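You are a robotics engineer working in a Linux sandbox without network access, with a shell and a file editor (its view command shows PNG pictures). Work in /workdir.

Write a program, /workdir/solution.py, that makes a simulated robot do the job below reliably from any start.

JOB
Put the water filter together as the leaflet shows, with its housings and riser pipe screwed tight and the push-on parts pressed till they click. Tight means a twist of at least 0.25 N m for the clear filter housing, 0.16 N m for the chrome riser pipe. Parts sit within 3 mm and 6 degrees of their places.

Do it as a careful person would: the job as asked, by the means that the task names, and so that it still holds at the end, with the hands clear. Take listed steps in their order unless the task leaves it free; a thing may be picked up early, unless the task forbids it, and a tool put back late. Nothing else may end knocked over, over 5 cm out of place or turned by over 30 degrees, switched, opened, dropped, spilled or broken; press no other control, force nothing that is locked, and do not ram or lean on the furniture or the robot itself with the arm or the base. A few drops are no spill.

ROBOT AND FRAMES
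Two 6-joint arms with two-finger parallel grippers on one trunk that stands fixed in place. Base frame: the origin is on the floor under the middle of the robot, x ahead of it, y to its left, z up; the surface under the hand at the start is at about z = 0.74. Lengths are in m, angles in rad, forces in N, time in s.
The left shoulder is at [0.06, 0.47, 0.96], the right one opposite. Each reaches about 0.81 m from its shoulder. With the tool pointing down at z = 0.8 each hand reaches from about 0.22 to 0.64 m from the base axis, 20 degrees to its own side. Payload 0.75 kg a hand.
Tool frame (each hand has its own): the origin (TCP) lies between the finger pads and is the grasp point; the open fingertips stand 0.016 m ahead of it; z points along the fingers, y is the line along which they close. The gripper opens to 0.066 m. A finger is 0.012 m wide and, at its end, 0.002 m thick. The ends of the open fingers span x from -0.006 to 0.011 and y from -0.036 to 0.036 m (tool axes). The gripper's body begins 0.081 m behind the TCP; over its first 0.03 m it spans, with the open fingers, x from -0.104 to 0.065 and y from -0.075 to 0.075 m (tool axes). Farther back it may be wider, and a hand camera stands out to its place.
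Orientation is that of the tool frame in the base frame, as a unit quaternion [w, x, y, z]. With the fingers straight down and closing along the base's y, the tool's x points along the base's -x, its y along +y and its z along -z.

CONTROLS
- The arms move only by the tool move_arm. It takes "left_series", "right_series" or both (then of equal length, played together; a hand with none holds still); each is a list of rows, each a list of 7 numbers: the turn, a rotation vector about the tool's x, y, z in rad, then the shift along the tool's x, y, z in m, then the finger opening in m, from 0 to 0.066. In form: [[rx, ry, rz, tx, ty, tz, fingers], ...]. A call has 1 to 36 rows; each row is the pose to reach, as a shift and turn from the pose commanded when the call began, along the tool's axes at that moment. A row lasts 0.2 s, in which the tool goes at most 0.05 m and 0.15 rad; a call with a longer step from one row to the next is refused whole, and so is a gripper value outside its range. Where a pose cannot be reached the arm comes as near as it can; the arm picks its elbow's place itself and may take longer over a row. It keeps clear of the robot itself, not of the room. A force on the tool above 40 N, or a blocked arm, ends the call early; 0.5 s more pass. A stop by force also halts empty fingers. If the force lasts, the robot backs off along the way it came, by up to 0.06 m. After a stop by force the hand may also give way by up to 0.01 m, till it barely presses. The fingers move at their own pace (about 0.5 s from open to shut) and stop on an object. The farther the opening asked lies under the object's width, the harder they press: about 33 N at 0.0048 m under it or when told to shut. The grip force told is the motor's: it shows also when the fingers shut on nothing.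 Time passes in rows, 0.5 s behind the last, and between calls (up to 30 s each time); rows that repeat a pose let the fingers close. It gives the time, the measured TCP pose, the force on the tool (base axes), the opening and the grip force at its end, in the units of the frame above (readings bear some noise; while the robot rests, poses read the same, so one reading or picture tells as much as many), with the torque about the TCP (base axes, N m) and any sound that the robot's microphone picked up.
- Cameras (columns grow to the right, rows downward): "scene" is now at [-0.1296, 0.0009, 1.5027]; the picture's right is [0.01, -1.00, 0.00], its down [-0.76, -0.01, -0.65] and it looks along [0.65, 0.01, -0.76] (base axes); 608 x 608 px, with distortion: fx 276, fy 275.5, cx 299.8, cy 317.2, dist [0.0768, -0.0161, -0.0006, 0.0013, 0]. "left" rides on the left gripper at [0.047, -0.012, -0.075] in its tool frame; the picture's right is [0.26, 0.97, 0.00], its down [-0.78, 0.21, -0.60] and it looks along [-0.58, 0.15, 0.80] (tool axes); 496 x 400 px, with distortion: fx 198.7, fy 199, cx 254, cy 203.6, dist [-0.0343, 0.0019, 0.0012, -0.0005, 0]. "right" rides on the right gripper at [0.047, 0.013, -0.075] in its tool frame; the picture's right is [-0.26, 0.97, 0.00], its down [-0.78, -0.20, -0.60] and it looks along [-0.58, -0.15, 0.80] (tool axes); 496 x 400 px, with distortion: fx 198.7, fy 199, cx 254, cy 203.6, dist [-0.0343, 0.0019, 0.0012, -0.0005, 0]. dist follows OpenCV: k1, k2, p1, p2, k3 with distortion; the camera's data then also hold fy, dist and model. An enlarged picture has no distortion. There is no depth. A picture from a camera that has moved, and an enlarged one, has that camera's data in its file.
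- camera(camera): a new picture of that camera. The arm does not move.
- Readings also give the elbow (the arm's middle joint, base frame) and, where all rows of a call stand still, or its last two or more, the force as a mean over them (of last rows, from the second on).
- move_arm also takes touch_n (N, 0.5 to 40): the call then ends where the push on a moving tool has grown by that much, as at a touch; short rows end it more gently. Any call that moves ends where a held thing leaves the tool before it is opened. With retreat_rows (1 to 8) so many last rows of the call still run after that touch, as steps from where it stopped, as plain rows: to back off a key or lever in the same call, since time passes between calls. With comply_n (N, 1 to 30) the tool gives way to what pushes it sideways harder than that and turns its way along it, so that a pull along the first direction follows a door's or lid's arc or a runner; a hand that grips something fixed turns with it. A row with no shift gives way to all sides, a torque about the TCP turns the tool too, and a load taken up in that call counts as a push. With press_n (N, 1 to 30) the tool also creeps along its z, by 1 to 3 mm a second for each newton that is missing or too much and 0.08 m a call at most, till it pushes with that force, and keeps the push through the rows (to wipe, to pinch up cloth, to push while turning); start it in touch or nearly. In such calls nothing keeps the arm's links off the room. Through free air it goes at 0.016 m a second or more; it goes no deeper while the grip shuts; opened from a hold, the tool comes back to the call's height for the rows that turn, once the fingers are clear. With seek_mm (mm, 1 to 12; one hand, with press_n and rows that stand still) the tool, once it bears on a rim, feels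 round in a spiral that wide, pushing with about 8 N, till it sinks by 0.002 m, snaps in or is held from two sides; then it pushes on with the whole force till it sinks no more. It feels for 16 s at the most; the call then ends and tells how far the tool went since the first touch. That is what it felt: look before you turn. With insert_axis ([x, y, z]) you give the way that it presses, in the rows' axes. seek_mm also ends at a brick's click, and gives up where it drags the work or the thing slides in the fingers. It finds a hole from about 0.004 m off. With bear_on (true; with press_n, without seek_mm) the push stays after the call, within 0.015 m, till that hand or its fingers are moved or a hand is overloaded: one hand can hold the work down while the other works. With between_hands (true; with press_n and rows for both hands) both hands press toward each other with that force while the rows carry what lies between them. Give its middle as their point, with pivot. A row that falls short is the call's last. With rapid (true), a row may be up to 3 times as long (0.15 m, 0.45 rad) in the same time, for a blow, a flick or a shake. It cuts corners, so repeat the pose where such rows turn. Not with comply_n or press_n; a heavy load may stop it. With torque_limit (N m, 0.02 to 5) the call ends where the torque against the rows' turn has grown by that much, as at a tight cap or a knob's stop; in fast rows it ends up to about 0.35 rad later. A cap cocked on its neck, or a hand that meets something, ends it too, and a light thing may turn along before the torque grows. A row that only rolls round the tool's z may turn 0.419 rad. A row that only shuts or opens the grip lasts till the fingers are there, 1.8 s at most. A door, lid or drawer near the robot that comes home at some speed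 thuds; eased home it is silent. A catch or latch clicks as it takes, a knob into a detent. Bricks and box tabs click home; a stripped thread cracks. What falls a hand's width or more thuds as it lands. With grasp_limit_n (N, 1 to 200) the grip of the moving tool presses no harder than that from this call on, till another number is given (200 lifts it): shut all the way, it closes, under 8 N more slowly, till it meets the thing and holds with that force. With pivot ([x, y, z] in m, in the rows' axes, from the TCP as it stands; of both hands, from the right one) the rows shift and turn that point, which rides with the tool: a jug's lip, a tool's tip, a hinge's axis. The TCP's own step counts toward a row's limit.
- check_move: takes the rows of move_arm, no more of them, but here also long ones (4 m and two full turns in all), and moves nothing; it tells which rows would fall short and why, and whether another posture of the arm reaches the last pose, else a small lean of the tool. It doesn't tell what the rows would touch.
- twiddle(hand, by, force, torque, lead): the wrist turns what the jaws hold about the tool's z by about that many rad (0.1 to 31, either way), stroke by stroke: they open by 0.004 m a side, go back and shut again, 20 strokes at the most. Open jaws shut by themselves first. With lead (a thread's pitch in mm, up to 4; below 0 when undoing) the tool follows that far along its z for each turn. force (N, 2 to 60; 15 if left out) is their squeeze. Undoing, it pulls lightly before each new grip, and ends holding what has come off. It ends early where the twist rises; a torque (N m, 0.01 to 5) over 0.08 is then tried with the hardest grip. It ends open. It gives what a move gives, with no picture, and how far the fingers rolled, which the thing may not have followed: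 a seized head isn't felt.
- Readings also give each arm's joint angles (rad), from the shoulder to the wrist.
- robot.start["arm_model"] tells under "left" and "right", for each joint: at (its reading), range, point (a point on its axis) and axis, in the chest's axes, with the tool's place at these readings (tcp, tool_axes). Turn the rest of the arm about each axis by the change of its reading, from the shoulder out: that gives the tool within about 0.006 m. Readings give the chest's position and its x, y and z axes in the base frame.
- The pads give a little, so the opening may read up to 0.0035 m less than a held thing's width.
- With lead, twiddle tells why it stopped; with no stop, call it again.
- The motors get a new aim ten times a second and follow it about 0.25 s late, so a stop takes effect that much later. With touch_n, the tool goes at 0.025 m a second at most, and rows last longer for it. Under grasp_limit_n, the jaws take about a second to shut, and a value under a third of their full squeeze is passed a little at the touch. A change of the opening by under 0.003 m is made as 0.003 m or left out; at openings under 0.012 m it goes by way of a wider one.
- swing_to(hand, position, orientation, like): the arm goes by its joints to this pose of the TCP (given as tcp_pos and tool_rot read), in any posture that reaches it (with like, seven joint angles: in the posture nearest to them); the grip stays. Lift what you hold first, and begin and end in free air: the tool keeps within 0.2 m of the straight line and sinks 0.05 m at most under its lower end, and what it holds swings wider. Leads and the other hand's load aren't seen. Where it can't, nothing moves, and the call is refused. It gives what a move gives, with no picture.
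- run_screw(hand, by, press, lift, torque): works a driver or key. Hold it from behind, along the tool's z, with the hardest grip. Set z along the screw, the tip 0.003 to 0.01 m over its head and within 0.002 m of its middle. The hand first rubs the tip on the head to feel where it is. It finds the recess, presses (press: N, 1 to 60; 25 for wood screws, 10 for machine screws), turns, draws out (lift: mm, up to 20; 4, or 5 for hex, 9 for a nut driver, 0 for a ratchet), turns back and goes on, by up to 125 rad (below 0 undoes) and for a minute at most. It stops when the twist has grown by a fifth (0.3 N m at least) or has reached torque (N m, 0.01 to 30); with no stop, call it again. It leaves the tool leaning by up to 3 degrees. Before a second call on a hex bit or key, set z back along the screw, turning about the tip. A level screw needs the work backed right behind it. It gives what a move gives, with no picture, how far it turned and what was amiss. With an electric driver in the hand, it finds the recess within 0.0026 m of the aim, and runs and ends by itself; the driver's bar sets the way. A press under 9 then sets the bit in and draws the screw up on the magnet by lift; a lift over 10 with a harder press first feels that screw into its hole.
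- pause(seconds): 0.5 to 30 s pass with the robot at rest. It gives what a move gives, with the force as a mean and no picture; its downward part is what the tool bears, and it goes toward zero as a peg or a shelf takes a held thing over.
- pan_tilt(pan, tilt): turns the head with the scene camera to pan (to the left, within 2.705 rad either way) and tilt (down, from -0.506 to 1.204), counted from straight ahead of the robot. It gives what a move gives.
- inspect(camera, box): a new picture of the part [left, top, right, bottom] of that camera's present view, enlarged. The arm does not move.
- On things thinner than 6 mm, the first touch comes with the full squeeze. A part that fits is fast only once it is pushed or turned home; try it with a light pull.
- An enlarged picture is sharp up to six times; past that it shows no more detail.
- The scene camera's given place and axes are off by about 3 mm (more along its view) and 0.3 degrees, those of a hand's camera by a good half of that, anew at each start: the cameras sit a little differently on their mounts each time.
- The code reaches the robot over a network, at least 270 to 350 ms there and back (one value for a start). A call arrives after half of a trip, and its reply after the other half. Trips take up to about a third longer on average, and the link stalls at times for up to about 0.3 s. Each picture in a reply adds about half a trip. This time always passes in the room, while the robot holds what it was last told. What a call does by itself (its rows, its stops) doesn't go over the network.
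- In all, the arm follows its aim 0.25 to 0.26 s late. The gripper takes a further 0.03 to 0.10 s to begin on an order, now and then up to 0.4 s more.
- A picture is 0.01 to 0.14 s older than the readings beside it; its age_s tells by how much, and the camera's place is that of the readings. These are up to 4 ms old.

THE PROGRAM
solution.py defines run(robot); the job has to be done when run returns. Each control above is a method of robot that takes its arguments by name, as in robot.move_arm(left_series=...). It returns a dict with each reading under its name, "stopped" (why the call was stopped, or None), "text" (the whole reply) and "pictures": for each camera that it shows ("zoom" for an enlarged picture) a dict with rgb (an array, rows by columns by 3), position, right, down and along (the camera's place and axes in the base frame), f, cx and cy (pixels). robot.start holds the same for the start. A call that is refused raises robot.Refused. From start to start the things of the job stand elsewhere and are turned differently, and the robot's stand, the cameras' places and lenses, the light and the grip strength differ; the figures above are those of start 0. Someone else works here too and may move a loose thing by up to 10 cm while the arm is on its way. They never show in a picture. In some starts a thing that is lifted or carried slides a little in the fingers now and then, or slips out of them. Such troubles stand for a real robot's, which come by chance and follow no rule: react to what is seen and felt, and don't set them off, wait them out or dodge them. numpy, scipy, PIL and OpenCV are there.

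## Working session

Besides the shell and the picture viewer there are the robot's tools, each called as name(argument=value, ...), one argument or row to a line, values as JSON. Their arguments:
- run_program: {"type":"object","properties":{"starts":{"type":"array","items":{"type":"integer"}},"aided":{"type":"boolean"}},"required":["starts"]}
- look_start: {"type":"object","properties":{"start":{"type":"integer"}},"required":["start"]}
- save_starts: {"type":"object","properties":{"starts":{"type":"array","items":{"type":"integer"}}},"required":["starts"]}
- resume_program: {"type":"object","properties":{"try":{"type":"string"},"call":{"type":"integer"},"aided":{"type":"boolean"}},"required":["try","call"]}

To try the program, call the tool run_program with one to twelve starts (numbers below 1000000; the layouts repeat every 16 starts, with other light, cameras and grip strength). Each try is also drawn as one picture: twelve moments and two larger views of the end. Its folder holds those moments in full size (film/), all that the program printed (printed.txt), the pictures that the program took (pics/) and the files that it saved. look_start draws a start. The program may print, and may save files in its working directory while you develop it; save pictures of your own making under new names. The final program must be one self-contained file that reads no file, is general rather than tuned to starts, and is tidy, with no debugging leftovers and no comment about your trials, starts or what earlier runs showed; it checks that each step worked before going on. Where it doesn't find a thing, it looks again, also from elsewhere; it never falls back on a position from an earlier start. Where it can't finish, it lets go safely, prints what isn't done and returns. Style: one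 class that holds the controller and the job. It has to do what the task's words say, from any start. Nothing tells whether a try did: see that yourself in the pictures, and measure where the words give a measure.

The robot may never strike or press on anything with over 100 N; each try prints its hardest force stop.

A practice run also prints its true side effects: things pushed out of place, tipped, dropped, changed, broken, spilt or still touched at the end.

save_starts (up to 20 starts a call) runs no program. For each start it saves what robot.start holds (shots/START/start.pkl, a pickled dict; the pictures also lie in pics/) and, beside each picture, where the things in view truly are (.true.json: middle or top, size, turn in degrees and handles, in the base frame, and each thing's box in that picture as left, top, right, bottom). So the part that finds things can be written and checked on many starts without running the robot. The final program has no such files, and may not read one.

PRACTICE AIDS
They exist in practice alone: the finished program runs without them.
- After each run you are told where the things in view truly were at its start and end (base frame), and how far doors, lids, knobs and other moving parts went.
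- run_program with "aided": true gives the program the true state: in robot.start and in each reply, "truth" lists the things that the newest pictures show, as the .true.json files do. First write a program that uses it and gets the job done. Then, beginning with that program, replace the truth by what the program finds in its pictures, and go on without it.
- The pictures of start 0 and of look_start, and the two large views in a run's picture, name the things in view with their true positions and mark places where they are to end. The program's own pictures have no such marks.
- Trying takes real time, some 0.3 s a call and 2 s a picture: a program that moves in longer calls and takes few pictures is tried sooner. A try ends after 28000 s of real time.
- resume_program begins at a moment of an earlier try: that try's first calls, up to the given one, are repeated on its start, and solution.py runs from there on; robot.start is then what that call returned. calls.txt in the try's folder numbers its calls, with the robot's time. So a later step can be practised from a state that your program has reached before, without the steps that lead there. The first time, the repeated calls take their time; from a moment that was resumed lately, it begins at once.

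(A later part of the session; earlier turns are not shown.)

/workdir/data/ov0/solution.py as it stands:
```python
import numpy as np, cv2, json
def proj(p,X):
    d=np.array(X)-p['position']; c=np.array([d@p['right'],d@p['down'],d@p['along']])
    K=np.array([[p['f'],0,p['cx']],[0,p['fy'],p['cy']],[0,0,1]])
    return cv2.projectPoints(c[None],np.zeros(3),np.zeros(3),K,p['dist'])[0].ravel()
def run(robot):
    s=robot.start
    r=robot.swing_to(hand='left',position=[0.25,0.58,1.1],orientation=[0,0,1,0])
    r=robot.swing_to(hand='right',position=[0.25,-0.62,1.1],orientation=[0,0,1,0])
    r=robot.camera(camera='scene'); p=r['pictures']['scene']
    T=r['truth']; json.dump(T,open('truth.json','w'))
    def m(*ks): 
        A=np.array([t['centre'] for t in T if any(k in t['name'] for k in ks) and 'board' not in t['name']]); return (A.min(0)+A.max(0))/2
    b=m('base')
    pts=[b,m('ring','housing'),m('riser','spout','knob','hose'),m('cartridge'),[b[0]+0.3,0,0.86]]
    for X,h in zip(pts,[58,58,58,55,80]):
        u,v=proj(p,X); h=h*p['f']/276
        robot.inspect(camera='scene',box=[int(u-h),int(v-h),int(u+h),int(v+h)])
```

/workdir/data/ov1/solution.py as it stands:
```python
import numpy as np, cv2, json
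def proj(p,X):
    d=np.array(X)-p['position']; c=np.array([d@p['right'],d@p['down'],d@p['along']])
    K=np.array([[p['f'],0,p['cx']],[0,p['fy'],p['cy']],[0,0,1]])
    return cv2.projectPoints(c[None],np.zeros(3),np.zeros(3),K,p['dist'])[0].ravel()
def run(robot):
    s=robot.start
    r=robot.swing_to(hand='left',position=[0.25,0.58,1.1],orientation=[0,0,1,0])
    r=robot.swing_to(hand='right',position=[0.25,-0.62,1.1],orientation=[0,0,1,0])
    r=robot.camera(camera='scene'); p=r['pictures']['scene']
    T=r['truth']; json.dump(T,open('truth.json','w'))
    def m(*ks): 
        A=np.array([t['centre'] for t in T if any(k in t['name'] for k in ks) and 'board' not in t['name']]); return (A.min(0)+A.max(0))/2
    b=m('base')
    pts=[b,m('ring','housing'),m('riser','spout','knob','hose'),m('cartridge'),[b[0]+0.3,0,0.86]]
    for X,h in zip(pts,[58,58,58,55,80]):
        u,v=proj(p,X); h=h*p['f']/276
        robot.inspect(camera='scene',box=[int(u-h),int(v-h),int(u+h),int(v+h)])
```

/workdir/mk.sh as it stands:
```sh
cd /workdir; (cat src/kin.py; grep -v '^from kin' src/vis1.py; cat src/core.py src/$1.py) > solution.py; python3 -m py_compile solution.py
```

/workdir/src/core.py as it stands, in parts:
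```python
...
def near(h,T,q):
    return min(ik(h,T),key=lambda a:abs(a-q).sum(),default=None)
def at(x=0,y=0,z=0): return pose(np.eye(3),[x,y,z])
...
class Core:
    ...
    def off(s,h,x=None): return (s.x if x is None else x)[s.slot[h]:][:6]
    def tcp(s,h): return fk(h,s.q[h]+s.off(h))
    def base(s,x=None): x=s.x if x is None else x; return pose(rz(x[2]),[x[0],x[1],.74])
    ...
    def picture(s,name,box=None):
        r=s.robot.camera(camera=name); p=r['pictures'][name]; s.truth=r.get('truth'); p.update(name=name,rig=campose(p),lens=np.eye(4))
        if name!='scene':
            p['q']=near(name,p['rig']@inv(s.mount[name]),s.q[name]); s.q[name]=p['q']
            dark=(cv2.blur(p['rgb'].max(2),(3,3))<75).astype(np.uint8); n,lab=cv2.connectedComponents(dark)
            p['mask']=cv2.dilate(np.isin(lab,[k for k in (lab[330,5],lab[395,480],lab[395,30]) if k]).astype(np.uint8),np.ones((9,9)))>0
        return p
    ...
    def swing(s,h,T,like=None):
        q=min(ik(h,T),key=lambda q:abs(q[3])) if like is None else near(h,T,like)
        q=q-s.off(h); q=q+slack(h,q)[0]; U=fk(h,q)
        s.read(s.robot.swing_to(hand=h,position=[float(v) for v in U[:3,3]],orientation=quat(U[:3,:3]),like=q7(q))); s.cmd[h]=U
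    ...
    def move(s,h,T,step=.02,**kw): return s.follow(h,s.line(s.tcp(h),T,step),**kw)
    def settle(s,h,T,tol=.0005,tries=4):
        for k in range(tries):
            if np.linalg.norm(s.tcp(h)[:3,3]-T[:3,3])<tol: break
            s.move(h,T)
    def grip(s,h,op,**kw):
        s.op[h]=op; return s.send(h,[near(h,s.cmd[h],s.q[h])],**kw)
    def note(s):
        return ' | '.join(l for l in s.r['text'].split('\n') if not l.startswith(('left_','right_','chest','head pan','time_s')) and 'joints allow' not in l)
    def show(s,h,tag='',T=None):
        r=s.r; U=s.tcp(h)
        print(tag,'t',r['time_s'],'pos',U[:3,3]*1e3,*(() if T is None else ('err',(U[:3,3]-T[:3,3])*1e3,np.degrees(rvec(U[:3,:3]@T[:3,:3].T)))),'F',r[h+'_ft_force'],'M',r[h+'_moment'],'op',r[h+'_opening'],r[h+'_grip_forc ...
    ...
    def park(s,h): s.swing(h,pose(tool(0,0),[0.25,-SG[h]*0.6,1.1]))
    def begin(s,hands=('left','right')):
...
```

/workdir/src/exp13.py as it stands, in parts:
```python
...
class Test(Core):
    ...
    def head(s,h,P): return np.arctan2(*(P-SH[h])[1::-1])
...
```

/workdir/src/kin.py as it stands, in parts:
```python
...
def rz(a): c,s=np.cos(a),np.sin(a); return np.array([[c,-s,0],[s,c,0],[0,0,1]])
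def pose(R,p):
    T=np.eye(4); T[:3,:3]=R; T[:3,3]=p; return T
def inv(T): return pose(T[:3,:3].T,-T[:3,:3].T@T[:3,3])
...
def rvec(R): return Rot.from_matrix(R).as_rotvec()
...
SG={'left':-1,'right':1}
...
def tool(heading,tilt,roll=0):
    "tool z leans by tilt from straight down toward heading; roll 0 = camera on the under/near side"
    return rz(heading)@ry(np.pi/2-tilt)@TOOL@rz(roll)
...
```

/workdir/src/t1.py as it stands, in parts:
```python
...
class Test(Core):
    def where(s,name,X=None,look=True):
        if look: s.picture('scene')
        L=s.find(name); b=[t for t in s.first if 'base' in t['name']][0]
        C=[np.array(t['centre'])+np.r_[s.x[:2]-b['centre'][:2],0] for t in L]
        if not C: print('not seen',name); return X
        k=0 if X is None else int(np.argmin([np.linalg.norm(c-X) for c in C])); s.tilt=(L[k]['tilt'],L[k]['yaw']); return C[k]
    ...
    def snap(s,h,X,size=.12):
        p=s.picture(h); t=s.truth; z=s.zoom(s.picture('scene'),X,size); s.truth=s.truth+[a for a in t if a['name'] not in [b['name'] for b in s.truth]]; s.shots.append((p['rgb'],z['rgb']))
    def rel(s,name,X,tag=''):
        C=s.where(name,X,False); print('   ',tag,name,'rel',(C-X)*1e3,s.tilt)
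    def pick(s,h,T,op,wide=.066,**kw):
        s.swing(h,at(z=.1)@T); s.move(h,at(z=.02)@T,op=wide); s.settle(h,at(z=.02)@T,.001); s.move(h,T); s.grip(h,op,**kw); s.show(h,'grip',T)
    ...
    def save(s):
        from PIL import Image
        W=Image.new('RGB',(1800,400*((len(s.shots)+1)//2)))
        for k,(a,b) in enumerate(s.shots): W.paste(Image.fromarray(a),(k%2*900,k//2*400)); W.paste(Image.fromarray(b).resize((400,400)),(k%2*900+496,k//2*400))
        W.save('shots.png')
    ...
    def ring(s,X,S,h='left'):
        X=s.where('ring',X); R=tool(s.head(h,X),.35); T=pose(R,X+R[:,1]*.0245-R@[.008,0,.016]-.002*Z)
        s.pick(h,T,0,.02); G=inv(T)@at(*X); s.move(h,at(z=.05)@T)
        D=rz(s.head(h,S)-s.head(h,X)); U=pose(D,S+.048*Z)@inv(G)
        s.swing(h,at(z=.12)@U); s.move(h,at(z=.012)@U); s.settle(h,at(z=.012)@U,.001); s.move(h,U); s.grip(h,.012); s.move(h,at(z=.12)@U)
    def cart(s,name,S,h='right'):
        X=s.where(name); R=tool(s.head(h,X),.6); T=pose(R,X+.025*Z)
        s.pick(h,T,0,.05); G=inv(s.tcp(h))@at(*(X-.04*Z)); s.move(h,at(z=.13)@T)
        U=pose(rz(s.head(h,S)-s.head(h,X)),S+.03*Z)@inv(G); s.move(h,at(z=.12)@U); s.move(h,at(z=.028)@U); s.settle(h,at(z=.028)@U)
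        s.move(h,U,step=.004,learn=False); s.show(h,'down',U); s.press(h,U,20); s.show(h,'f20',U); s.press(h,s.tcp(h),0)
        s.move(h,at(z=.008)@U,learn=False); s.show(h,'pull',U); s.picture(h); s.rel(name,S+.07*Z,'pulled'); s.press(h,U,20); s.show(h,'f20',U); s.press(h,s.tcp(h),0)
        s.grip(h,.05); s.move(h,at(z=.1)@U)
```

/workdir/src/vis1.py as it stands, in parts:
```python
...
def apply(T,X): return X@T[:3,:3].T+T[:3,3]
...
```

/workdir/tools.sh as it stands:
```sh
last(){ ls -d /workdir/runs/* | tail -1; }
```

View /workdir/runs/017_start6/shots.png

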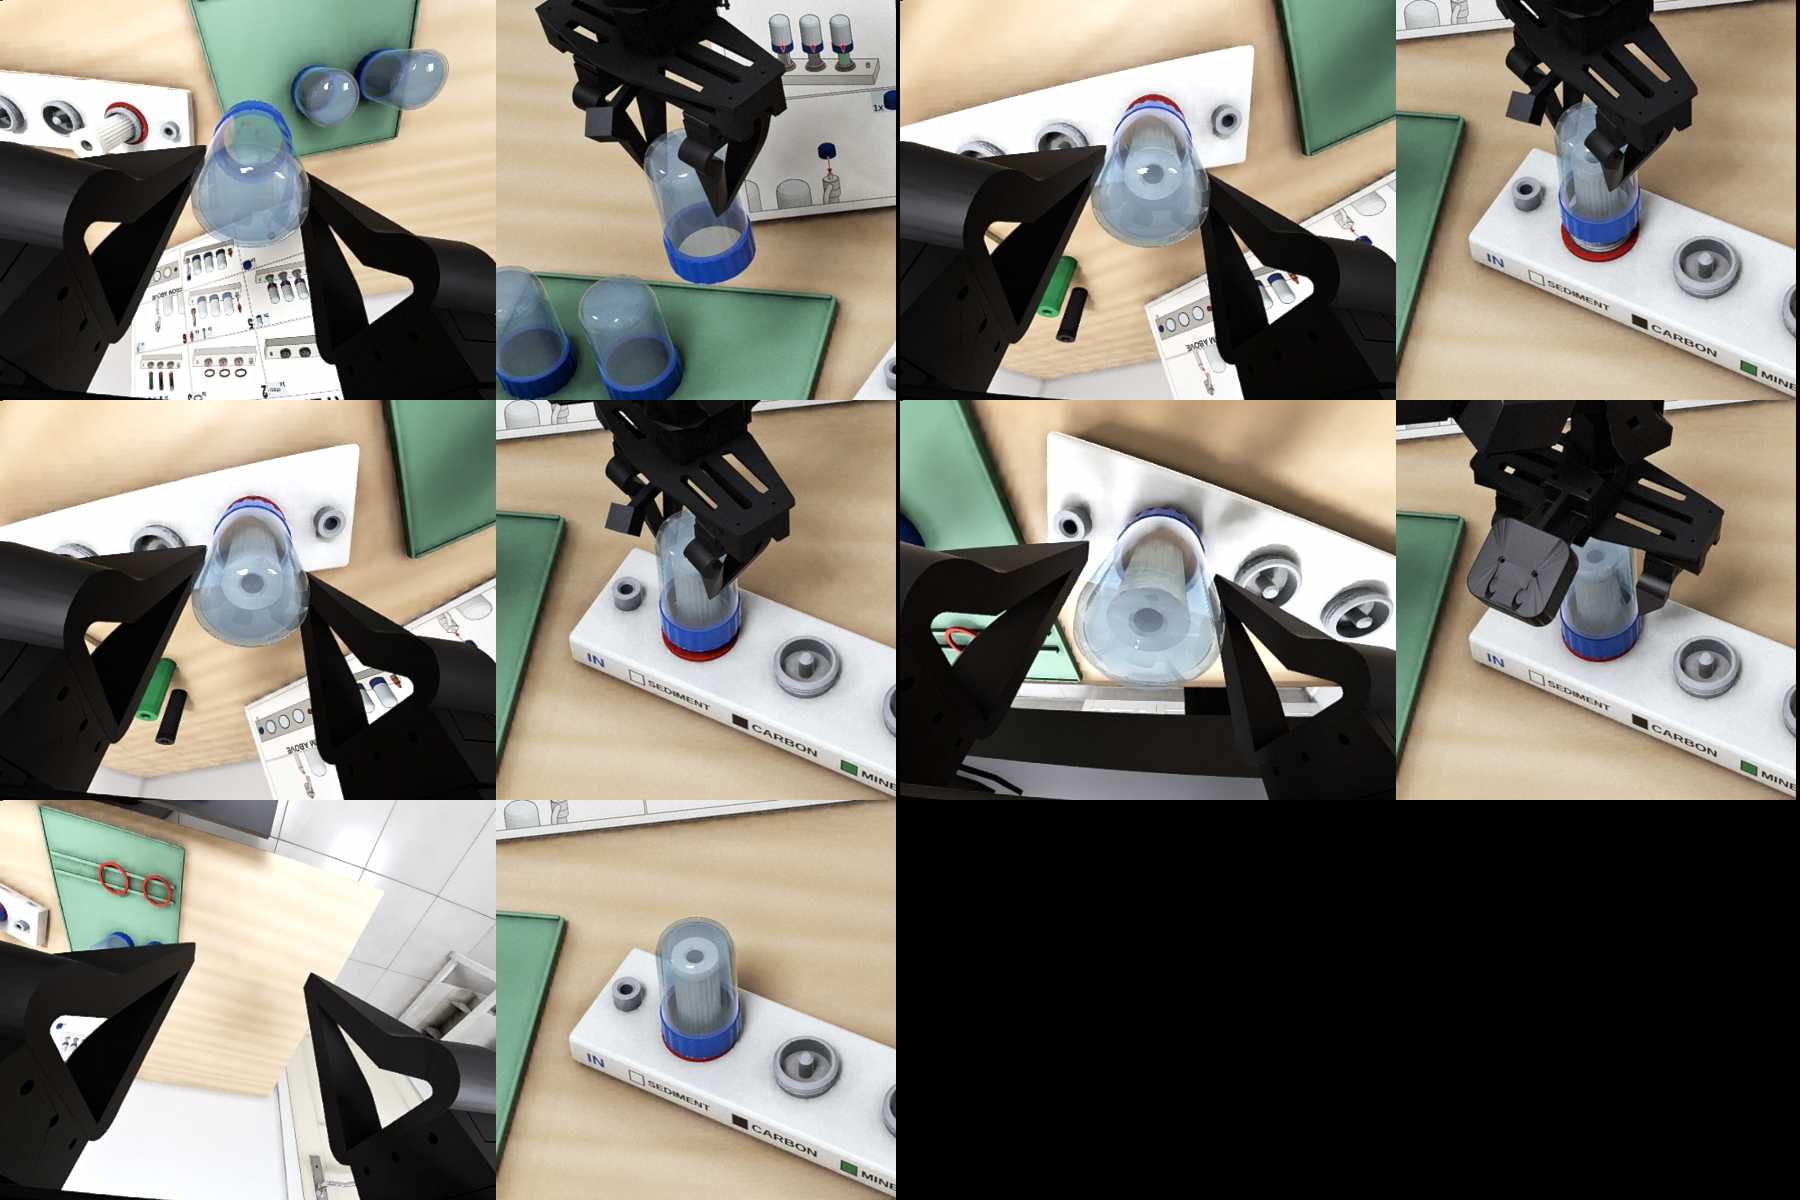

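```bash
cd /workdir
cat > src/exp13b.py <<'EOF'
def run(robot):
    s=Test(robot); s.shots=[]; h='left'
    for k in SG: s.park(k)
    first=True
    for y in (.35,):
      for roll in (0,1.57,3.0):
        for tilt in (-.35,0,.35,.7):
            out=[]
            for x in (.2,.24,.28,.32,.36):
                P=np.array([x,y,.77]); T=pose(tool(s.head(h,P),tilt,roll),P); rows=[]
                for z in np.arange(.2,-.001,-.01):
                    D=inv(s.cmd[h])@at(z=z)@T; rows.append([float(v) for v in (*rvec(D[:3,:3]),*D[:3,3],.02)])
                r=robot.check_move(left_series=rows)
                print(y,roll,tilt,x,r['text'][:330].replace('\n',' | '))
    for T in (pose(tool(1.5,.6),[.3,.6,.9]),pose(tool(2.2,1.1),[.3,.5,.9])):
        try:
            s.swing(h,pose(tool(0,-.2,0),[.4,.3,1.0])); p=s.picture(h); s.swing(h,pose(tool(0,-.3,0),[.42,.2,.85])); p=s.picture(h); s.swing(h,pose(tool(0,0,0),[.42,.4,.85])); p=s.picture(h); break
        except Exception as e: print(e)
EOF
cat src/t1.py src/exp13b.py > src/exp13.py; bash mk.sh exp13
```

```text
(no output)
```

run_program(
  starts=[6],
  aided=true,
)

```text
start 6: the program ran to its end; ended at 31 s after 68 calls; force stops 0; side effects: none; picture: runs/018_start6/film.png
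truly, at the start (base frame, m): white filter base middle [0.372, 0.029, 0.764], turned -112.0 degrees; red seal ring middle [0.299, 0.423, 0.757], turned 88.0 degrees; white sediment cartridge middle [0.485, -0.203, 0.788], turned 96.0 degrees; red seal ring middle [0.297, 0.345, 0.757], turned 88.0 degrees; black carbon cartridge middle [0.583, -0.177, 0.78], turned 4.0 degrees; red seal ring middle [0.294, 0.267, 0.757], turned 88.0 degrees; green mineral cartridge middle [0.508, -0.128, 0.78], turned -63.0 degrees; clear filter housing middle [0.429, 0.419, 0.793], turned 88.0 degrees; clear filter housing middle [0.427, 0.341, 0.793], turned 88.0 degrees; clear filter housing middle [0.424, 0.263, 0.793], turned 88.0 degrees; chrome riser pipe middle [0.328, -0.297, 0.759], turned 53.0 degrees; chrome swivel spout middle [0.383, -0.248, 0.757], turned -38.0 degrees; blue tap knob middle [0.375, -0.395, 0.756], turned 9.0 degrees; orange hose connector middle [0.399, -0.307, 0.757], turned 154.0 degrees; beige cartridge board middle [0.359, -0.293, 0.751], turned -89.0 degrees; green housing board middle [0.367, 0.343, 0.747], turned -92.0 degrees
truly, at the end (base frame, m): white filter base middle [0.372, 0.029, 0.764], turned -112.0 degrees; red seal ring middle [0.297, 0.423, 0.757], turned 90.0 degrees; white sediment cartridge middle [0.485, -0.203, 0.788], turned 96.0 degrees; red seal ring middle [0.297, 0.345, 0.757], turned 88.0 degrees; black carbon cartridge middle [0.583, -0.177, 0.78], turned 4.0 degrees; red seal ring middle [0.294, 0.267, 0.757], turned 88.0 degrees; green mineral cartridge middle [0.508, -0.128, 0.78], turned -63.0 degrees; clear filter housing middle [0.42, 0.499, 0.771], turned -10.0 degrees; clear filter housing middle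 [0.366, 0.397, 0.774], turned 36.0 degrees; clear filter housing middle [0.473, 0.323, 0.774], turned 161.0 degrees; chrome riser pipe middle [0.328, -0.297, 0.759], turned 53.0 degrees; chrome swivel spout middle [0.383, -0.248, 0.757], turned -38.0 degrees; blue tap knob middle [0.375, -0.395, 0.756], turned 9.0 degrees; orange hose connector middle [0.399, -0.307, 0.757], turned 154.0 degrees; green housing board middle [0.367, 0.343, 0.747], turned -92.0 degrees; water filter leaflet middle [0.728, 0.128, 0.873], turned -77.0 degrees
7, 8, 9, 10, 11, 12, 13, 14, 15, 16, 17, 18, 19, 20, 21 (row 1: joint 6 at its end (1 is at the shoulder); short by 0.012 m and 0.105 rad; no clear posture reaches the last pose from here; it does with the tool turned by [0.227, 0.471, -0.017] rad about the base axes)
0.35 3.0 0.35 0.28 left hand would fall short: row 1, 2, 3, 4, 5, 6, 7, 8, 9, 10, 11, 12, 13, 14, 15, 16, 17, 18, 19, 20, 21 (row 1: joint 6 at its end (1 is at the shoulder); short by 0.013 m and 0.122 rad; no clear posture reaches the last pose from here; it does with the tool turned by [-0.105, 0.227, -0.07] rad about the base axes)
0.35 3.0 0.35 0.32 left hand would fall short: row 1, 2, 3, 4, 5, 6, 7, 8, 9, 10, 11, 12, 13, 14, 15, 16, 17 (row 1: joint 6 at its end (1 is at the shoulder); short by 0.013 m and 0.122 rad; another posture of the arm reaches the last pose)
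0.35 3.0 0.35 0.36 left hand would fall short: row 1, 2, 3, 4, 5, 6, 7, 8, 9, 10, 11, 12, 13, 14, 15, 16, 17, 18 (row 1: joint 6 at its end (1 is at the shoulder); short by 0.014 m and 0.14 rad; another posture of the arm reaches the last pose)
0.35 3.0 0.7 0.2 left hand would fall short: row 1, 2, 3, 4, 5, 6, 7, 8, 9, 10, 11, 12, 13, 14, 15, 16, 17, 18, 19, 20, 21 (row 1: joint 6 at its end (1 is at the shoulder); short by 0.005 m and 0.035 rad; no clear posture reaches the last pose from here)
0.35 3.0 0.7 0.24 left hand would fall short: row 1, 2, 3, 4, 5, 6, 7, 8, 9, 10, 11, 12, 13, 14, 15, 16, 17, 18, 19, 20, 21 (row 1: joint 6 at its end (1 is at the shoulder); short by 0.006 m and 0.052 rad; no clear posture reaches the last pose from here)
0.35 3.0 0.7 0.28 left hand would fall short: row 1, 2, 3, 4, 5, 6, 7, 8, 9, 10, 11, 12, 13, 14, 15, 16, 17, 18, 19, 20, 21 (row 1: joint 6 at its end (1 is at the shoulder); short by 0.006 m and 0.052 rad; no clear posture reaches the last pose from here; it does with the tool turned by [0.192, 0.489, -0.052] rad about the base axes)
0.35 3.0 0.7 0.32 left hand would fall short: row 1, 2, 3, 4, 5, 6, 7, 13, 14, 15, 16, 17, 18, 19, 20, 21 (row 1: joint 6 at its end (1 is at the shoulder); short by 0.006 m and 0.052 rad; no clear posture reaches the last pose from here; it does with the tool turned by [-0.384, 0.105, -0.332] rad about the base axes)
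0.35 3.0 0.7 0.36 left hand would fall short: row 1, 2, 3, 4, 5, 6, 13, 14, 15, 16, 17, 18, 19, 20, 21 (row 1: joint 6 at its end (1 is at the shoulder); short by 0.007 m and 0.052 rad; another posture of the arm reaches the last pose)
```

```bash
cd /workdir; . tools.sh; grep '^0.35' $(last)/printed.txt | python3 -c "
import sys,re
for l in sys.stdin:
    l=l.strip().replace('left hand would fall short: ','')
    l=re.sub(r'row (\d+)(, \d+)*, (\d+) \(',r'rows \1-\3 (',l)
    if 'joint 6' not in l: print(l[:170])
"; ls $(last)/pics
```

```text
0.35 0 -0.35 0.2 rows 13-21 (row 13: the arm would meet the robot's body; short by 0.004 m and 0.0 rad; no clear posture reaches the last pose from here)
0.35 0 -0.35 0.24 every row is in reach
0.35 0 -0.35 0.28 every row is in reach
0.35 0 -0.35 0.32 every row is in reach
0.35 0 -0.35 0.36 every row is in reach
0.35 0 0 0.2 rows 13-21 (row 13: the arm would meet the robot's body; short by 0.004 m and 0.0 rad; no clear posture reaches the last pose from here)
0.35 0 0 0.24 every row is in reach
0.35 0 0 0.28 every row is in reach
0.35 0 0 0.32 every row is in reach
0.35 0 0 0.36 every row is in reach
0.35 0 0.35 0.2 rows 13-21 (row 13: the arm would meet the robot's body; short by 0.005 m and 0.0 rad; no clear posture reaches the last pose from here)
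0.35 0 0.35 0.24 rows 18-21 (row 18: the arm would meet the robot's body; short by 0.005 m and 0.0 rad; no clear posture reaches the last pose from here; it does with the
0.35 0 0.35 0.28 every row is in reach
0.35 0 0.35 0.32 every row is in reach
0.35 0 0.35 0.36 every row is in reach
0.35 0 0.7 0.2 rows 9-21 (row 9: the arm would meet the robot's body; short by 0.005 m and 0.0 rad; no clear posture reaches the last pose from here)
0.35 0 0.7 0.24 rows 13-21 (row 13: the arm would meet the robot's body; short by 0.007 m and 0.0 rad; no clear posture reaches the last pose from here)
0.35 0 0.7 0.28 every row is in reach
0.35 0 0.7 0.32 every row is in reach
0.35 0 0.7 0.36 every row is in reach
0.35 1.57 -0.35 0.2 rows 15-21 (row 15: the arm would meet the robot's body; short by 0.011 m and 0.0 rad; no clear posture reaches the last pose from here)
0.35 1.57 -0.35 0.24 every row is in reach
0.35 1.57 -0.35 0.28 every row is in reach
0.35 1.57 -0.35 0.32 every row is in reach
0.35 1.57 -0.35 0.36 every row is in reach
0.35 1.57 0 0.2 rows 13-21 (row 13: the arm would meet the robot's body; short by 0.004 m and 0.0 rad; no clear posture reaches the last pose from here)
0.35 1.57 0 0.24 rows 20-21 (row 20: the arm would meet the robot's body; short by 0.009 m and 0.0 rad; no clear posture reaches the last pose from here; it does with the
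0.35 1.57 0 0.28 every row is in reach
0.35 1.57 0 0.32 every row is in reach
0.35 1.57 0 0.36 every row is in reach
0.35 1.57 0.35 0.2 rows 12-21 (row 12: the arm would meet the robot's body; short by 0.009 m and 0.0 rad; no clear posture reaches the last pose from here)
0.35 1.57 0.35 0.24 rows 16-21 (row 16: the arm would meet the robot's body; short by 0.006 m and 0.0 rad; no clear posture reaches the last pose from here; it does with 
0.35 1.57 0.35 0.28 every row is in reach
0.35 1.57 0.35 0.32 every row is in reach
0.35 1.57 0.35 0.36 every row is in reach
0.35 1.57 0.7 0.2 rows 8-21 (row 8: the arm would meet the robot's body; short by 0.011 m and 0.0 rad; no clear posture reaches the last pose from here)
0.35 1.57 0.7 0.24 rows 11-21 (row 11: the arm would meet the robot's body; short by 0.012 m and 0.0 rad; no clear posture reaches the last pose from here)
0.35 1.57 0.7 0.28 rows 16-21 (row 16: the arm would meet the robot's body; short by 0.004 m and 0.0 rad; no clear posture reaches the last pose from here; it does with t
0.35 1.57 0.7 0.32 every row is in reach
0.35 1.57 0.7 0.36 every row is in reach
000_left.json
000_left.png
000_right.json
000_right.png
000_scene.json
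000_scene.png
068_left.json
068_left.png
071_left.json
071_left.png
073_left.json
073_left.png
```

```bash
cd /workdir
cat >> src/t1.py <<'EOF'
    def follow(s,h,path,op=None,hold=0,learn=True,**kw):
        b=s.bias[h].copy(); r=Core.follow(s,h,path,op,hold,learn,**kw); e=s.tcp(h)[:3,3]-path[-1][:3,3]
        if np.linalg.norm(e)>.003 or s.note():
            print('  follow',len(path),'err',e*1e3,'dq',(s.q[h]+s.off(h)-near(h,path[-1],s.q[h]))*1e3,'c-q',(near(h,s.cmd[h],s.q[h])-s.q[h])*1e3,'bias',b*1e3,'q',np.round(s.q[h],2).tolist(),'F',r[h+'_ft_force'],s.note())
        return r
    def strokes(s,h,A,tilt,zg,half,n,op,shut=0,pitch=.0025,name='clear',z0=.0755,lim=.45,**kw):
        "A: axis foot; turn about the vertical, clockwise from above"
        hd=s.head(h,A); P=lambda a,z: pose(tool(hd+a,tilt),A+z*Z)
        for k in range(n):
            s.grip(h,op); a0=np.arctan2(*s.tcp(h)[[1,0],1])-np.pi/2-hd; a0=(a0+np.pi)%(2*np.pi)-np.pi
            s.follow(h,[P(a,zg) for a in np.linspace(a0,half,max(2,int(abs(half-a0)/.12)+1))[1:]]); s.settle(h,P(half,zg),.001,2)
            s.grip(h,shut,**kw); m0=s.r[h+'_moment']; N=int(2*half/.12)+1
            s.follow(h,[P(half-2*half*j/N,zg-pitch*half/np.pi*j/N) for j in range(1,N+1)],learn=False,torque_limit=lim)
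            r=s.r; s.show(h,'stroke%d'%k,P(-half,zg)); print('      m0',m0,'c-q',(near(h,s.cmd[h],s.q[h])-s.q[h])*1e3); s.picture(h); s.rel(name,A+z0*Z)
            if r['stopped']: break
EOF
cat > src/exp14b.py <<'EOF'
def run(robot):
    s=Test(robot); s.shots=[]; s.begin(); h='left'
    try:
        S=[apply(s.base(),np.array([k*.078,0,0])) for k in (-1,0,1)]
        for k,y in enumerate((.27,.345)): s.ring(np.array([.29,y,.757]),S[k])
        s.park('left'); s.cart('white sed',S[0]); s.park('right')
        tilt=.5
        X=s.where('housing',np.array([.424,.263,.793])); R=tool(s.head(h,X),tilt); T=pose(R,X+.025*Z)
        s.pick(h,T,0); G=inv(s.tcp(h))@at(*X[:2],.748); s.move(h,at(z=.14)@T)
        U=pose(rz(s.head(h,S[0])-s.head(h,X)),S[0]+.03*Z)@inv(G); s.move(h,at(z=.1)@U); s.settle(h,at(z=.1)@U,.001); s.move(h,at(z=.022)@U); s.settle(h,at(z=.022)@U); s.snap(h,S[0]+.06*Z,.15); s.rel('clear',S[0]+.0755*Z,'hover')
        s.move(h,at(z=.011)@U,step=.004,learn=False); s.show(h,'down',U); s.picture(h); s.rel('clear',S[0]+.0755*Z)
        s.strokes(h,S[0],tilt,.105,.7,22,.062)
        s.snap(h,S[0]+.06*Z,.15)
        for lim in (.6,.9,1.3): s.strokes(h,S[0],tilt,.105,.4,1,.062,lim=lim)
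        s.grip(h,.06); s.move(h,at(z=.08)@s.tcp(h)); s.park(h); s.snap(h,S[0]+.06*Z,.15); s.rel('clear',S[0]+.0755*Z,'end')
    finally: s.save()
EOF
cat src/t1.py src/exp14b.py > src/exp14.py; bash mk.sh exp14
```

```text
(no output)
```

run_program(
  starts=[6],
  aided=true,
)

```text
start 6: the program crashed; ended at 332 s after 191 calls; force stops 0; side effects: none; picture: runs/019_start6/film.png
truly, at the start (base frame, m): white filter base middle [0.372, 0.029, 0.764], turned -112.0 degrees; red seal ring middle [0.299, 0.423, 0.757], turned 88.0 degrees; white sediment cartridge middle [0.485, -0.203, 0.788], turned 96.0 degrees; red seal ring middle [0.297, 0.345, 0.757], turned 88.0 degrees; black carbon cartridge middle [0.583, -0.177, 0.78], turned 4.0 degrees; red seal ring middle [0.294, 0.267, 0.757], turned 88.0 degrees; green mineral cartridge middle [0.508, -0.128, 0.78], turned -63.0 degrees; clear filter housing middle [0.429, 0.419, 0.793], turned 88.0 degrees; clear filter housing middle [0.427, 0.341, 0.793], turned 88.0 degrees; clear filter housing middle [0.424, 0.263, 0.793], turned 88.0 degrees; chrome riser pipe middle [0.328, -0.297, 0.759], turned 53.0 degrees; chrome swivel spout middle [0.383, -0.248, 0.757], turned -38.0 degrees; blue tap knob middle [0.375, -0.395, 0.756], turned 9.0 degrees; orange hose connector middle [0.399, -0.307, 0.757], turned 154.0 degrees; beige cartridge board middle [0.359, -0.293, 0.751], turned -89.0 degrees; green housing board middle [0.367, 0.343, 0.747], turned -92.0 degrees
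truly, at the end (base frame, m): white filter base middle [0.365, 0.037, 0.764], turned -113.0 degrees; red seal ring middle [0.3, 0.423, 0.757], turned 88.0 degrees; white sediment cartridge middle [0.396, 0.109, 0.81], turned 123.0 degrees; red seal ring middle [0.297, 0.345, 0.757], turned 88.0 degrees; black carbon cartridge middle [0.583, -0.177, 0.78], turned 4.0 degrees; red seal ring middle [0.396, 0.109, 0.772], turned 74.0 degrees; green mineral cartridge middle [0.508, -0.128, 0.78], turned -63.0 degrees; clear filter housing middle [0.429, 0.419, 0.793], turned 88.0 degrees; clear filter housing middle [0.427, 0.341, 0.793], turned 88.0 degrees; clear filter housing middle [0.396, 0.109, 0.819], turned 46.0 degrees; chrome riser pipe middle [0.329, -0.298, 0.759], turned 16.0 degrees; chrome swivel spout middle [0.383, -0.248, 0.757], turned -38.0 degrees; blue tap knob middle [0.375, -0.395, 0.756], turned 9.0 degrees; orange hose connector middle [0.397, -0.31, 0.757], turned -119.0 degrees; green housing board middle [0.367, 0.343, 0.747], turned -92.0 degrees; water filter leaflet middle [0.728, 0.128, 0.873], turned -77.0 degrees
 1.5   6.   11.7   0.2 -10.3 -31.2] bias [-2.6  8.   6.5  3.2 -4.1 -8. ] q [0.92, 0.43, 1.81, -0.5, 0.48, 0.92] F [1.9, -1.3, 3.1] 
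NEW {"left joints allow a turn about the tool's z of": [3.84, -2.094]}
NEW {'left_mean force': [0.84, -0.52, 3.04], "left joints allow a turn about the tool's z of": [3.84, -2.094], 'right_mean force': [0.05, 0.01, -0.03]}
NEW {"left joints allow a turn about the tool's z of": [2.094, -3.84]}
  follow 7 err [ 0.5 -5.   1.6] dq [  8.3  -1.4   6.3  24.8 -33.1  68.1] c-q [-11.2   4.3 -11.2 -15.1  29.6 -78.9] bias [-1.2  8.   8.   4.  -5.  -8. ] q [0.75, 0.43, 1.82, 0.51, 0.45, -0.79] F [-1.5, -4.0, -4.1] 
stroke0 t 329.6 pos [398.3  95.4 846.3] err [ 0.5 -5.   1.3] [-2.   1.1  4.5] F [-1.5, -4.0, -4.1] M [0.03, -0.42, 0.75] op 0.0462 28.2 
      m0 [0.0, 0.29, -0.01] c-q [-11.2   4.3 -11.2 -15.1  29.6 -78.9]
     clear rel [-5.2  7.7  4.5] (0, 46.0)
NEW {'left_mean force': [-2.42, 0.85, -0.85], "left joints allow a turn about the tool's z of": [2.094, -3.84], 'right_mean force': [0.06, -0.01, 0.17]}
Traceback (most recent call last):
  File "solution.py", line 351, in run
    for lim in (.6,.9,1.3): s.strokes(h,S[0],tilt,.105,.4,1,.062,lim=lim)
                            ~~~~~~~~~^^^^^^^^^^^^^^^^^^^^^^^^^^^^^^^^^^^^
  File "solution.py", line 333, in strokes
    s.follow(h,[P(a,zg) for a in np.linspace(a0,half,max(2,int(abs(half-a0)/.12)+1))[1:]]); s.settle(h,P(half,zg),.001,2)
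    ~~~~~~~~^^^^^^^^^^^^^^^^^^^^^^^^^^^^^^^^^^^^^^^^^^^^^^^^^^^^^^^^^^^^^^^^^^^^^^^^^^^^^^
  File "solution.py", line 324, in follow
    b=s.bias[h].copy(); r=Core.follow(s,h,path,op,hold,learn,**kw); e=s.tcp(h)[:3,3]-path[-1][:3,3]
                          ~~~~~~~~~~~^^^^^^^^^^^^^^^^^^^^^^^^^^^^^
  File "solution.py", line 246, in follow
    s.send(h,Q+Q[-1:]*hold,**kw)
    ~~~~~~^^^^^^^^^^^^^^^^^^^^^^
  File "solution.py", line 238, in send
    s.read(s.robot.move_arm(**{h+'_series':rows},**kw)); s.cmd[h]=fk(h,Q[-1]); s.op[h]=rows[-1][6]
           ~~~~~~~~~~~~~~~~^^^^^^^^^^^^^^^^^^^^^^^^^^^
Refused: row 1 steps farther than a row can; nothing moved
```

```bash
cd /workdir; sed -i "s/        if set(r)-s.keys: print('NEW'.*/        new=[k for k in set(r)-s.keys if 'mean force' not in k and 'allow' not in k]\n        if new: print('NEW',{k:r[k] for k in new})/" src/t1.py; . tools.sh; grep -v '^sight' $(last)/printed.txt | grep -v '^NEW' | sed -n '23,200p' | grep -v '^  follow .*q \[0.[0-9]*, 0.4' | cut -c1-220 | head -90
```

```text
right cal [  0.4   2.2  -6.9 -16.9  42.4   0.6  -2.2   3.2   2.2   1.    0.4   2.6] sd [2.5 3.1 4.  3.7 2.1 5.4 1.6 2.6 2.8 0.6 0.5 1. ]
grip t 52.5 pos [309.2 284.1 772.6] err [ 0.8  0.9 -0.1] [ 0.3 -0.1  0.4] F [0.2, 1.5, 4.8] M [-0.11, 0.28, -0.07] op 0.0026 32.7 
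  follow 2 err [-2.6  1.9  6.9] dq [    3.9   -39.5    -4.8 -1465.2    -9.9  1465.1] c-q [   -5.5    40.8     6.6  1477.4    21.8 -1475.9] bias [ 0.1 -1.4 -1.5  8.   4.3 -8. ] q [0.38, 0.12, 2.66, 0.8, 0.03, -0.91] F [-0
grip t 72.1 pos [304.4 366.5 779.6] err [-2.6  1.8  6.8] [0.8 1.  0.2] F [0.4, 0.7, 0.9] M [0.05, -0.02, -0.03] op 0.0 25.7 
  follow 3 err [-1.6  2.8  5.8] dq [  4.6 -27.1 -11.  -95.4  55.4  98. ] c-q [  -7.7   18.8    0.8   99.6  -46.4 -103.2] bias [-1.4  8.   0.4  8.   8.  -8. ] q [0.38, -0.1, 2.63, 0.09, 0.27, -0.18] F [0.7, -1.0, -6.5] 
  follow 6 err [-1.4  0.3 -4.7] dq [ -0.9   6.2   6.7  12.3 -11.3 -10. ] c-q [-0.9 -5.9 -0.9 -0.2 -5.4 -0.8] bias [-3.3  8.   4.8  8.  -8.  -8. ] q [0.91, 0.63, 1.54, 0.04, 0.61, -0.06] F [-0.1, -1.5, 3.9] 
  follow 2 err [ 0.1  0.9 -3.5] dq [-1.3  5.6  2.5  1.2 -5.2 -7.2] c-q [  0.1 -36.8 -13.6  -2.    2.6   6. ] bias [-2.9  5.5  2.1  3.1 -3.5 -4. ] q [0.91, 0.63, 1.54, 0.03, 0.62, -0.06] F [-0.4, -0.3, -6.3] 
grip t 97.8 pos [ 481.2 -204.2  812.6] err [-0.4 -0.3 -0.4] [0.2 0.2 0.1] F [1.1, 0.7, 5.6] M [-0.23, 0.3, 0.06] op 0.0278 33.2 
  follow 5 err [0.8 1.6 2.6] dq [ -0.6   2.8 -13.5   4.4   8.3  -8. ] c-q [ -1.8 -13.7  12.9  -3.7 -17.9   5.8] bias [-1.3  0.2 -1.   4.6  1.1 -4.9] q [1.03, 0.84, 1.03, 0.03, 0.64, -0.02] F [1.4, 2.3, 3.6] 
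down t 113.2 pos [398.1 100.4 835.9] err [0.6 0.4 1.3] [ 0.1 -0.2  0.3] F [1.0, 2.9, 3.7] M [-0.28, 0.05, 0.05] op 0.0278 32.3 
f20 t 115.2 pos [399.2 100.3 833.7] err [ 1.7  0.3 -0.9] [ 0.3 -0.1 -0.2] F [2.0, 2.3, 25.0] M [-0.33, 0.09, -0.04] op 0.0278 33.4 
pull t 118.5 pos [398.2 100.2 842.6] err [0.6 0.2 7.9] [ 0.1 -0.   0.1] F [3.0, 4.5, -6.2] M [0.08, -0.17, 0.03] op 0.0278 33.1 
    pulled white sed rel [-0.2 -0.3  9. ] (1, 123.0)
f20 t 121.0 pos [398.9 100.7 833.3] err [ 1.4  0.7 -1.3] [ 0.2 -0.3  0. ] F [-1.1, -0.7, 21.9] M [-0.12, -0.05, 0.03] op 0.0278 33.0 
grip t 138.0 pos [420.8 261.5 818.5] err [ 0.3 -0.6  0.5] [-0.  -0.2 -0.2] F [-0.1, 0.3, 3.4] M [-0.16, -0.1, 0.03] op 0.0496 32.8 
  follow 7 err [-1.7 -0.2 -2.5] dq [-0.4  1.   6.8 10.  -3.8 -9.7] c-q [ -0.6 -23.9 -20.5  -6.6   6.3   9.9] bias [-1.2  0.2  0.3  7.4  2.7 -2.7] q [0.53, -0.03, 2.05, 0.01, 0.61, 0.01] F [1.2, -0.7, -6.5] 
  follow 2 err [ 1.8 -1.   2.3] dq [-1.7 -0.6 -4.4  1.6 -3.8 -1.2] c-q [ -1.7 -30.7 -12.2  -3.7  -3.2  -1.5] bias [-1.8 -1.  -2.4  1.9  2.9  0.1] q [0.83, 0.24, 1.74, -0.0, 0.64, 0.01] F [3.5, -5.2, -2.9] 
    hover clear rel [-1.2 -0.3 20.5] (0, 71.0)
  follow 3 err [0.9 0.5 3. ] dq [-3.9 -7.   1.6 12.6 -0.8 -9.3] c-q [ 0.6 -0.1  0.5 -4.3 -9.6  4.5] bias [-1.7 -2.3  0.9  4.2 -0.5 -2.1] q [0.83, 0.39, 1.85, 0.01, 0.38, 0.0] F [-1.4, 2.0, 13.1] 
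down t 156.0 pos [398.8 100.3 854.6] err [ 0.9  0.5 14. ] [-0.5 -0.   0.2] F [-1.4, 2.0, 13.1] M [0.3, 0.4, 0.01] op 0.0496 33.0 
     clear rel [-0.2 -0.3 12.5] (0, 72.0)
stroke0 t 167.5 pos [397.7 102.  843. ] err [-0.1  1.5 -2. ] [ 0.1 -0.2 -0.2] F [-7.5, 5.9, -0.4] M [0.31, -0.39, 0.1] op 0.0492 32.9 
      m0 [-0.01, 0.1, 0.01] c-q [ -0.1  -6.9 -20.7   9.1  10.2   3. ]
     clear rel [-0.2  0.7 12.5] (0, -8.0)
stroke1 t 180.5 pos [397.9 101.5 843.3] err [ 0.1  1.  -1.7] [ 0.2 -0.2 -0.1] F [-7.9, 5.9, -1.2] M [0.03, -0.45, 0.08] op 0.05 33.3 
      m0 [0.33, 0.29, 0.18] c-q [ -0.8  -6.7 -18.1  14.7   8.   -3.1]
     clear rel [-0.2 -0.3 11.5] (0, -90.0)
stroke2 t 191.2 pos [397.8 100.4 845.5] err [-0.  -0.   0.5] [-0.2 -0.1  0.3] F [-6.6, 5.4, 1.7] M [0.15, -0.29, 0.08] op 0.0496 33.3 
      m0 [0.3, 0.12, 0.18] c-q [ -1.1  -2.  -17.7   3.6   7.3  -1.4]
     clear rel [-0.2 -0.3 11.5] (0, -170.0)
stroke3 t 202.2 pos [397.8 101.  844.2] err [-0.   0.6 -0.8] [-0.   0.1  0.1] F [-9.5, 6.6, 2.8] M [0.07, -0.41, 0.07] op 0.05 32.9 
      m0 [0.11, 0.31, 0.16] c-q [  0.1  -5.3 -16.6   7.5   4.2  -1.1]
     clear rel [-0.2 -0.3 10.5] (0, 110.0)
stroke4 t 212.7 pos [397.9 101.4 844.1] err [ 0.1  0.9 -0.9] [ 0.1 -0.2  0.3] F [-7.4, 5.1, 1.2] M [0.15, -0.37, 0.08] op 0.05 32.9 
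      m0 [-0.15, -0.18, -0.15] c-q [ -2.4  -2.6 -20.3  13.5  10.6  -8. ]
     clear rel [-0.2 -0.3  9.5] (0, 30.0)
stroke5 t 223.2 pos [397.9 100.7 844.4] err [ 0.1  0.3 -0.6] [0.1 0.1 0.3] F [-7.3, 4.8, 3.1] M [0.16, -0.27, 0.1] op 0.0496 32.4 
      m0 [-0.39, -0.15, -0.17] c-q [ -1.3  -4.5 -14.8  11.8   4.4  -8.5]
     clear rel [-0.2 -0.3  9.5] (0, -51.0)
stroke6 t 233.8 pos [397.9 101.4 843.6] err [ 0.1  0.9 -1.4] [0.1 0.  0.2] F [-8.2, 7.3, 0.3] M [-0.01, -0.38, 0.09] op 0.05 32.7 
      m0 [-0.04, -0.11, -0.09] c-q [ -0.4  -4.7 -18.2  11.4   7.5  -5.1]
     clear rel [-0.2 -0.3  8.5] (0, -131.0)
stroke7 t 244.3 pos [398.  101.1 843.7] err [ 0.2  0.6 -1.3] [ 0.1 -0.2 -0.5] F [-6.8, 5.8, 0.6] M [0.04, -0.68, 0.11] op 0.0492 32.5 
      m0 [-0.08, -0.21, -0.12] c-q [  0.7  -5.8 -15.3   8.5   4.2   9.5]
     clear rel [-0.2 -0.3  7.5] (0, 148.0)
stroke8 t 254.8 pos [398.  100.7 843.9] err [ 0.2  0.3 -1.1] [-0.1  0.   0.2] F [-6.5, 5.0, 1.2] M [0.14, -0.32, 0.07] op 0.05 32.8 
      m0 [0.09, 0.34, 0.12] c-q [  0.1  -5.2 -18.1   3.1   9.1   0.3]
     clear rel [-0.2 -0.3  7.5] (0, 68.0)
stroke9 t 265.2 pos [397.7 101.7 843.8] err [-0.1  1.3 -1.2] [-0.  -0.2 -0.2] F [-6.5, 5.6, 0.8] M [0.18, -0.37, 0.09] op 0.0496 32.8 
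      m0 [-0.2, -0.21, -0.18] c-q [  0.   -3.9 -20.4   6.1   7.7   7.7]
     clear rel [-0.2 -0.3  6.5] (0, -13.0)
stroke10 t 275.7 pos [397.9 101.3 844.1] err [ 0.1  0.8 -0.9] [-0.   0.1  0. ] F [-9.0, 8.3, 2.1] M [-0.1, -0.46, 0.09] op 0.0496 32.4 
      m0 [-0.16, -0.17, -0.14] c-q [  0.5  -3.8 -18.9   8.7   6.1   0.4]
     clear rel [-0.2 -0.3  5.5] (0, -93.0)
stroke11 t 286.2 pos [398.  100.8 844.3] err [ 0.3  0.4 -0.7] [-0.2 -0.2  0.2] F [-7.0, 4.2, 1.1] M [0.14, -0.35, 0.06] op 0.05 32.4 
      m0 [0.06, 0.3, 0.15] c-q [ -0.6  -2.  -22.4   4.4  14.    1. ]
     clear rel [-0.2 -0.3  5.5] (0, -173.0)
stroke12 t 296.6 pos [398.  101.2 843.7] err [ 0.2  0.7 -1.3] [-0.2 -0.1 -0.2] F [-7.2, 6.1, 0.6] M [0.19, -0.38, 0.08] op 0.0496 33.0 
      m0 [-0.12, -0.12, -0.16] c-q [  0.4  -5.  -20.1   3.3   8.8   9.2]
     clear rel [-0.2 -0.3  4.5] (0, 106.0)
STOP stopped in row 11 (left hand): the torque grew by the amount asked; the commanded pose is now the measured one
stroke13 t 307.3 pos [398.5  99.8 844.5] err [ 0.7 -0.7 -0.5] [-0.4  1.3 12.5] F [3.4, 0.6, 4.5] M [-0.02, 0.68, -0.44] op 0.0492 30.5 stopped in row 11 (left hand): the torque grew by the amount asked; the commanded pos
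      m0 [0.13, -0.16, 0.06] c-q [-0. -0.  0.  0.  0. -0.]
     clear rel [-0.2 -0.3  3.5] (0, 49.0)
STOP stopped in row 3 (left hand): the torque grew by the amount asked; the commanded pose is now the measured one
stroke0 t 318.9 pos [400.7  99.4 848. ] err [ 3.  -1.1  3. ] [-1.2  0.2 37.7] F [-0.9, 2.8, -3.4] M [-0.33, -0.06, -0.36] op 0.0496 31.9 stopped in row 3 (left hand): the torque grew by the amount asked; the commanded po
      m0 [-0.03, 0.31, -0.05] c-q [ 0.  0. -0.  0.  0.  0.]
     clear rel [-0.2 -0.3  3.5] (0, 49.0)
stroke0 t 329.6 pos [398.3  95.4 846.3] err [ 0.5 -5.   1.3] [-2.   1.1  4.5] F [-1.5, -4.0, -4.1] M [0.03, -0.42, 0.75] op 0.0462 28.2 
      m0 [0.0, 0.29, -0.01] c-q [-11.2   4.3 -11.2 -15.1  29.6 -78.9]
     clear rel [-5.2  7.7  4.5] (0, 46.0)
Traceback (most recent call last):
  File "solution.py", line 351, in run
    for lim in (.6,.9,1.3): s.strokes(h,S[0],tilt,.105,.4,1,.062,lim=lim)
                            ~~~~~~~~~^^^^^^^^^^^^^^^^^^^^^^^^^^^^^^^^^^^^
  File "solution.py", line 333, in strokes
    s.follow(h,[P(a,zg) for a in np.linspace(a0,half,max(2,int(abs(half-a0)/.12)+1))[1:]]); s.settle(h,P(half,zg),.001,2)
    ~~~~~~~~^^^^^^^^^^^^^^^^^^^^^^^^^^^^^^^^^^^^^^^^^^^^^^^^^^^^^^^^^^^^^^^^^^^^^^^^^^^^^^
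  File "solution.py", line 324, in follow
    b=s.bias[h].copy(); r=Core.follow(s,h,path,op,hold,learn,**kw); e=s.tcp(h)[:3,3]-path[-1][:3,3]
                          ~~~~~~~~~~~^^^^^^^^^^^^^^^^^^^^^^^^^^^^^
  File "solution.py", line 246, in follow
    s.send(h,Q+Q[-1:]*hold,**kw)
    ~~~~~~^^^^^^^^^^^^^^^^^^^^^^
  File "solution.py", line 238, in send
    s.read(s.robot.move_arm(**{h+'_series':rows},**kw)); s.cmd[h]=fk(h,Q[-1]); s.op[h]=rows[-1][6]
```

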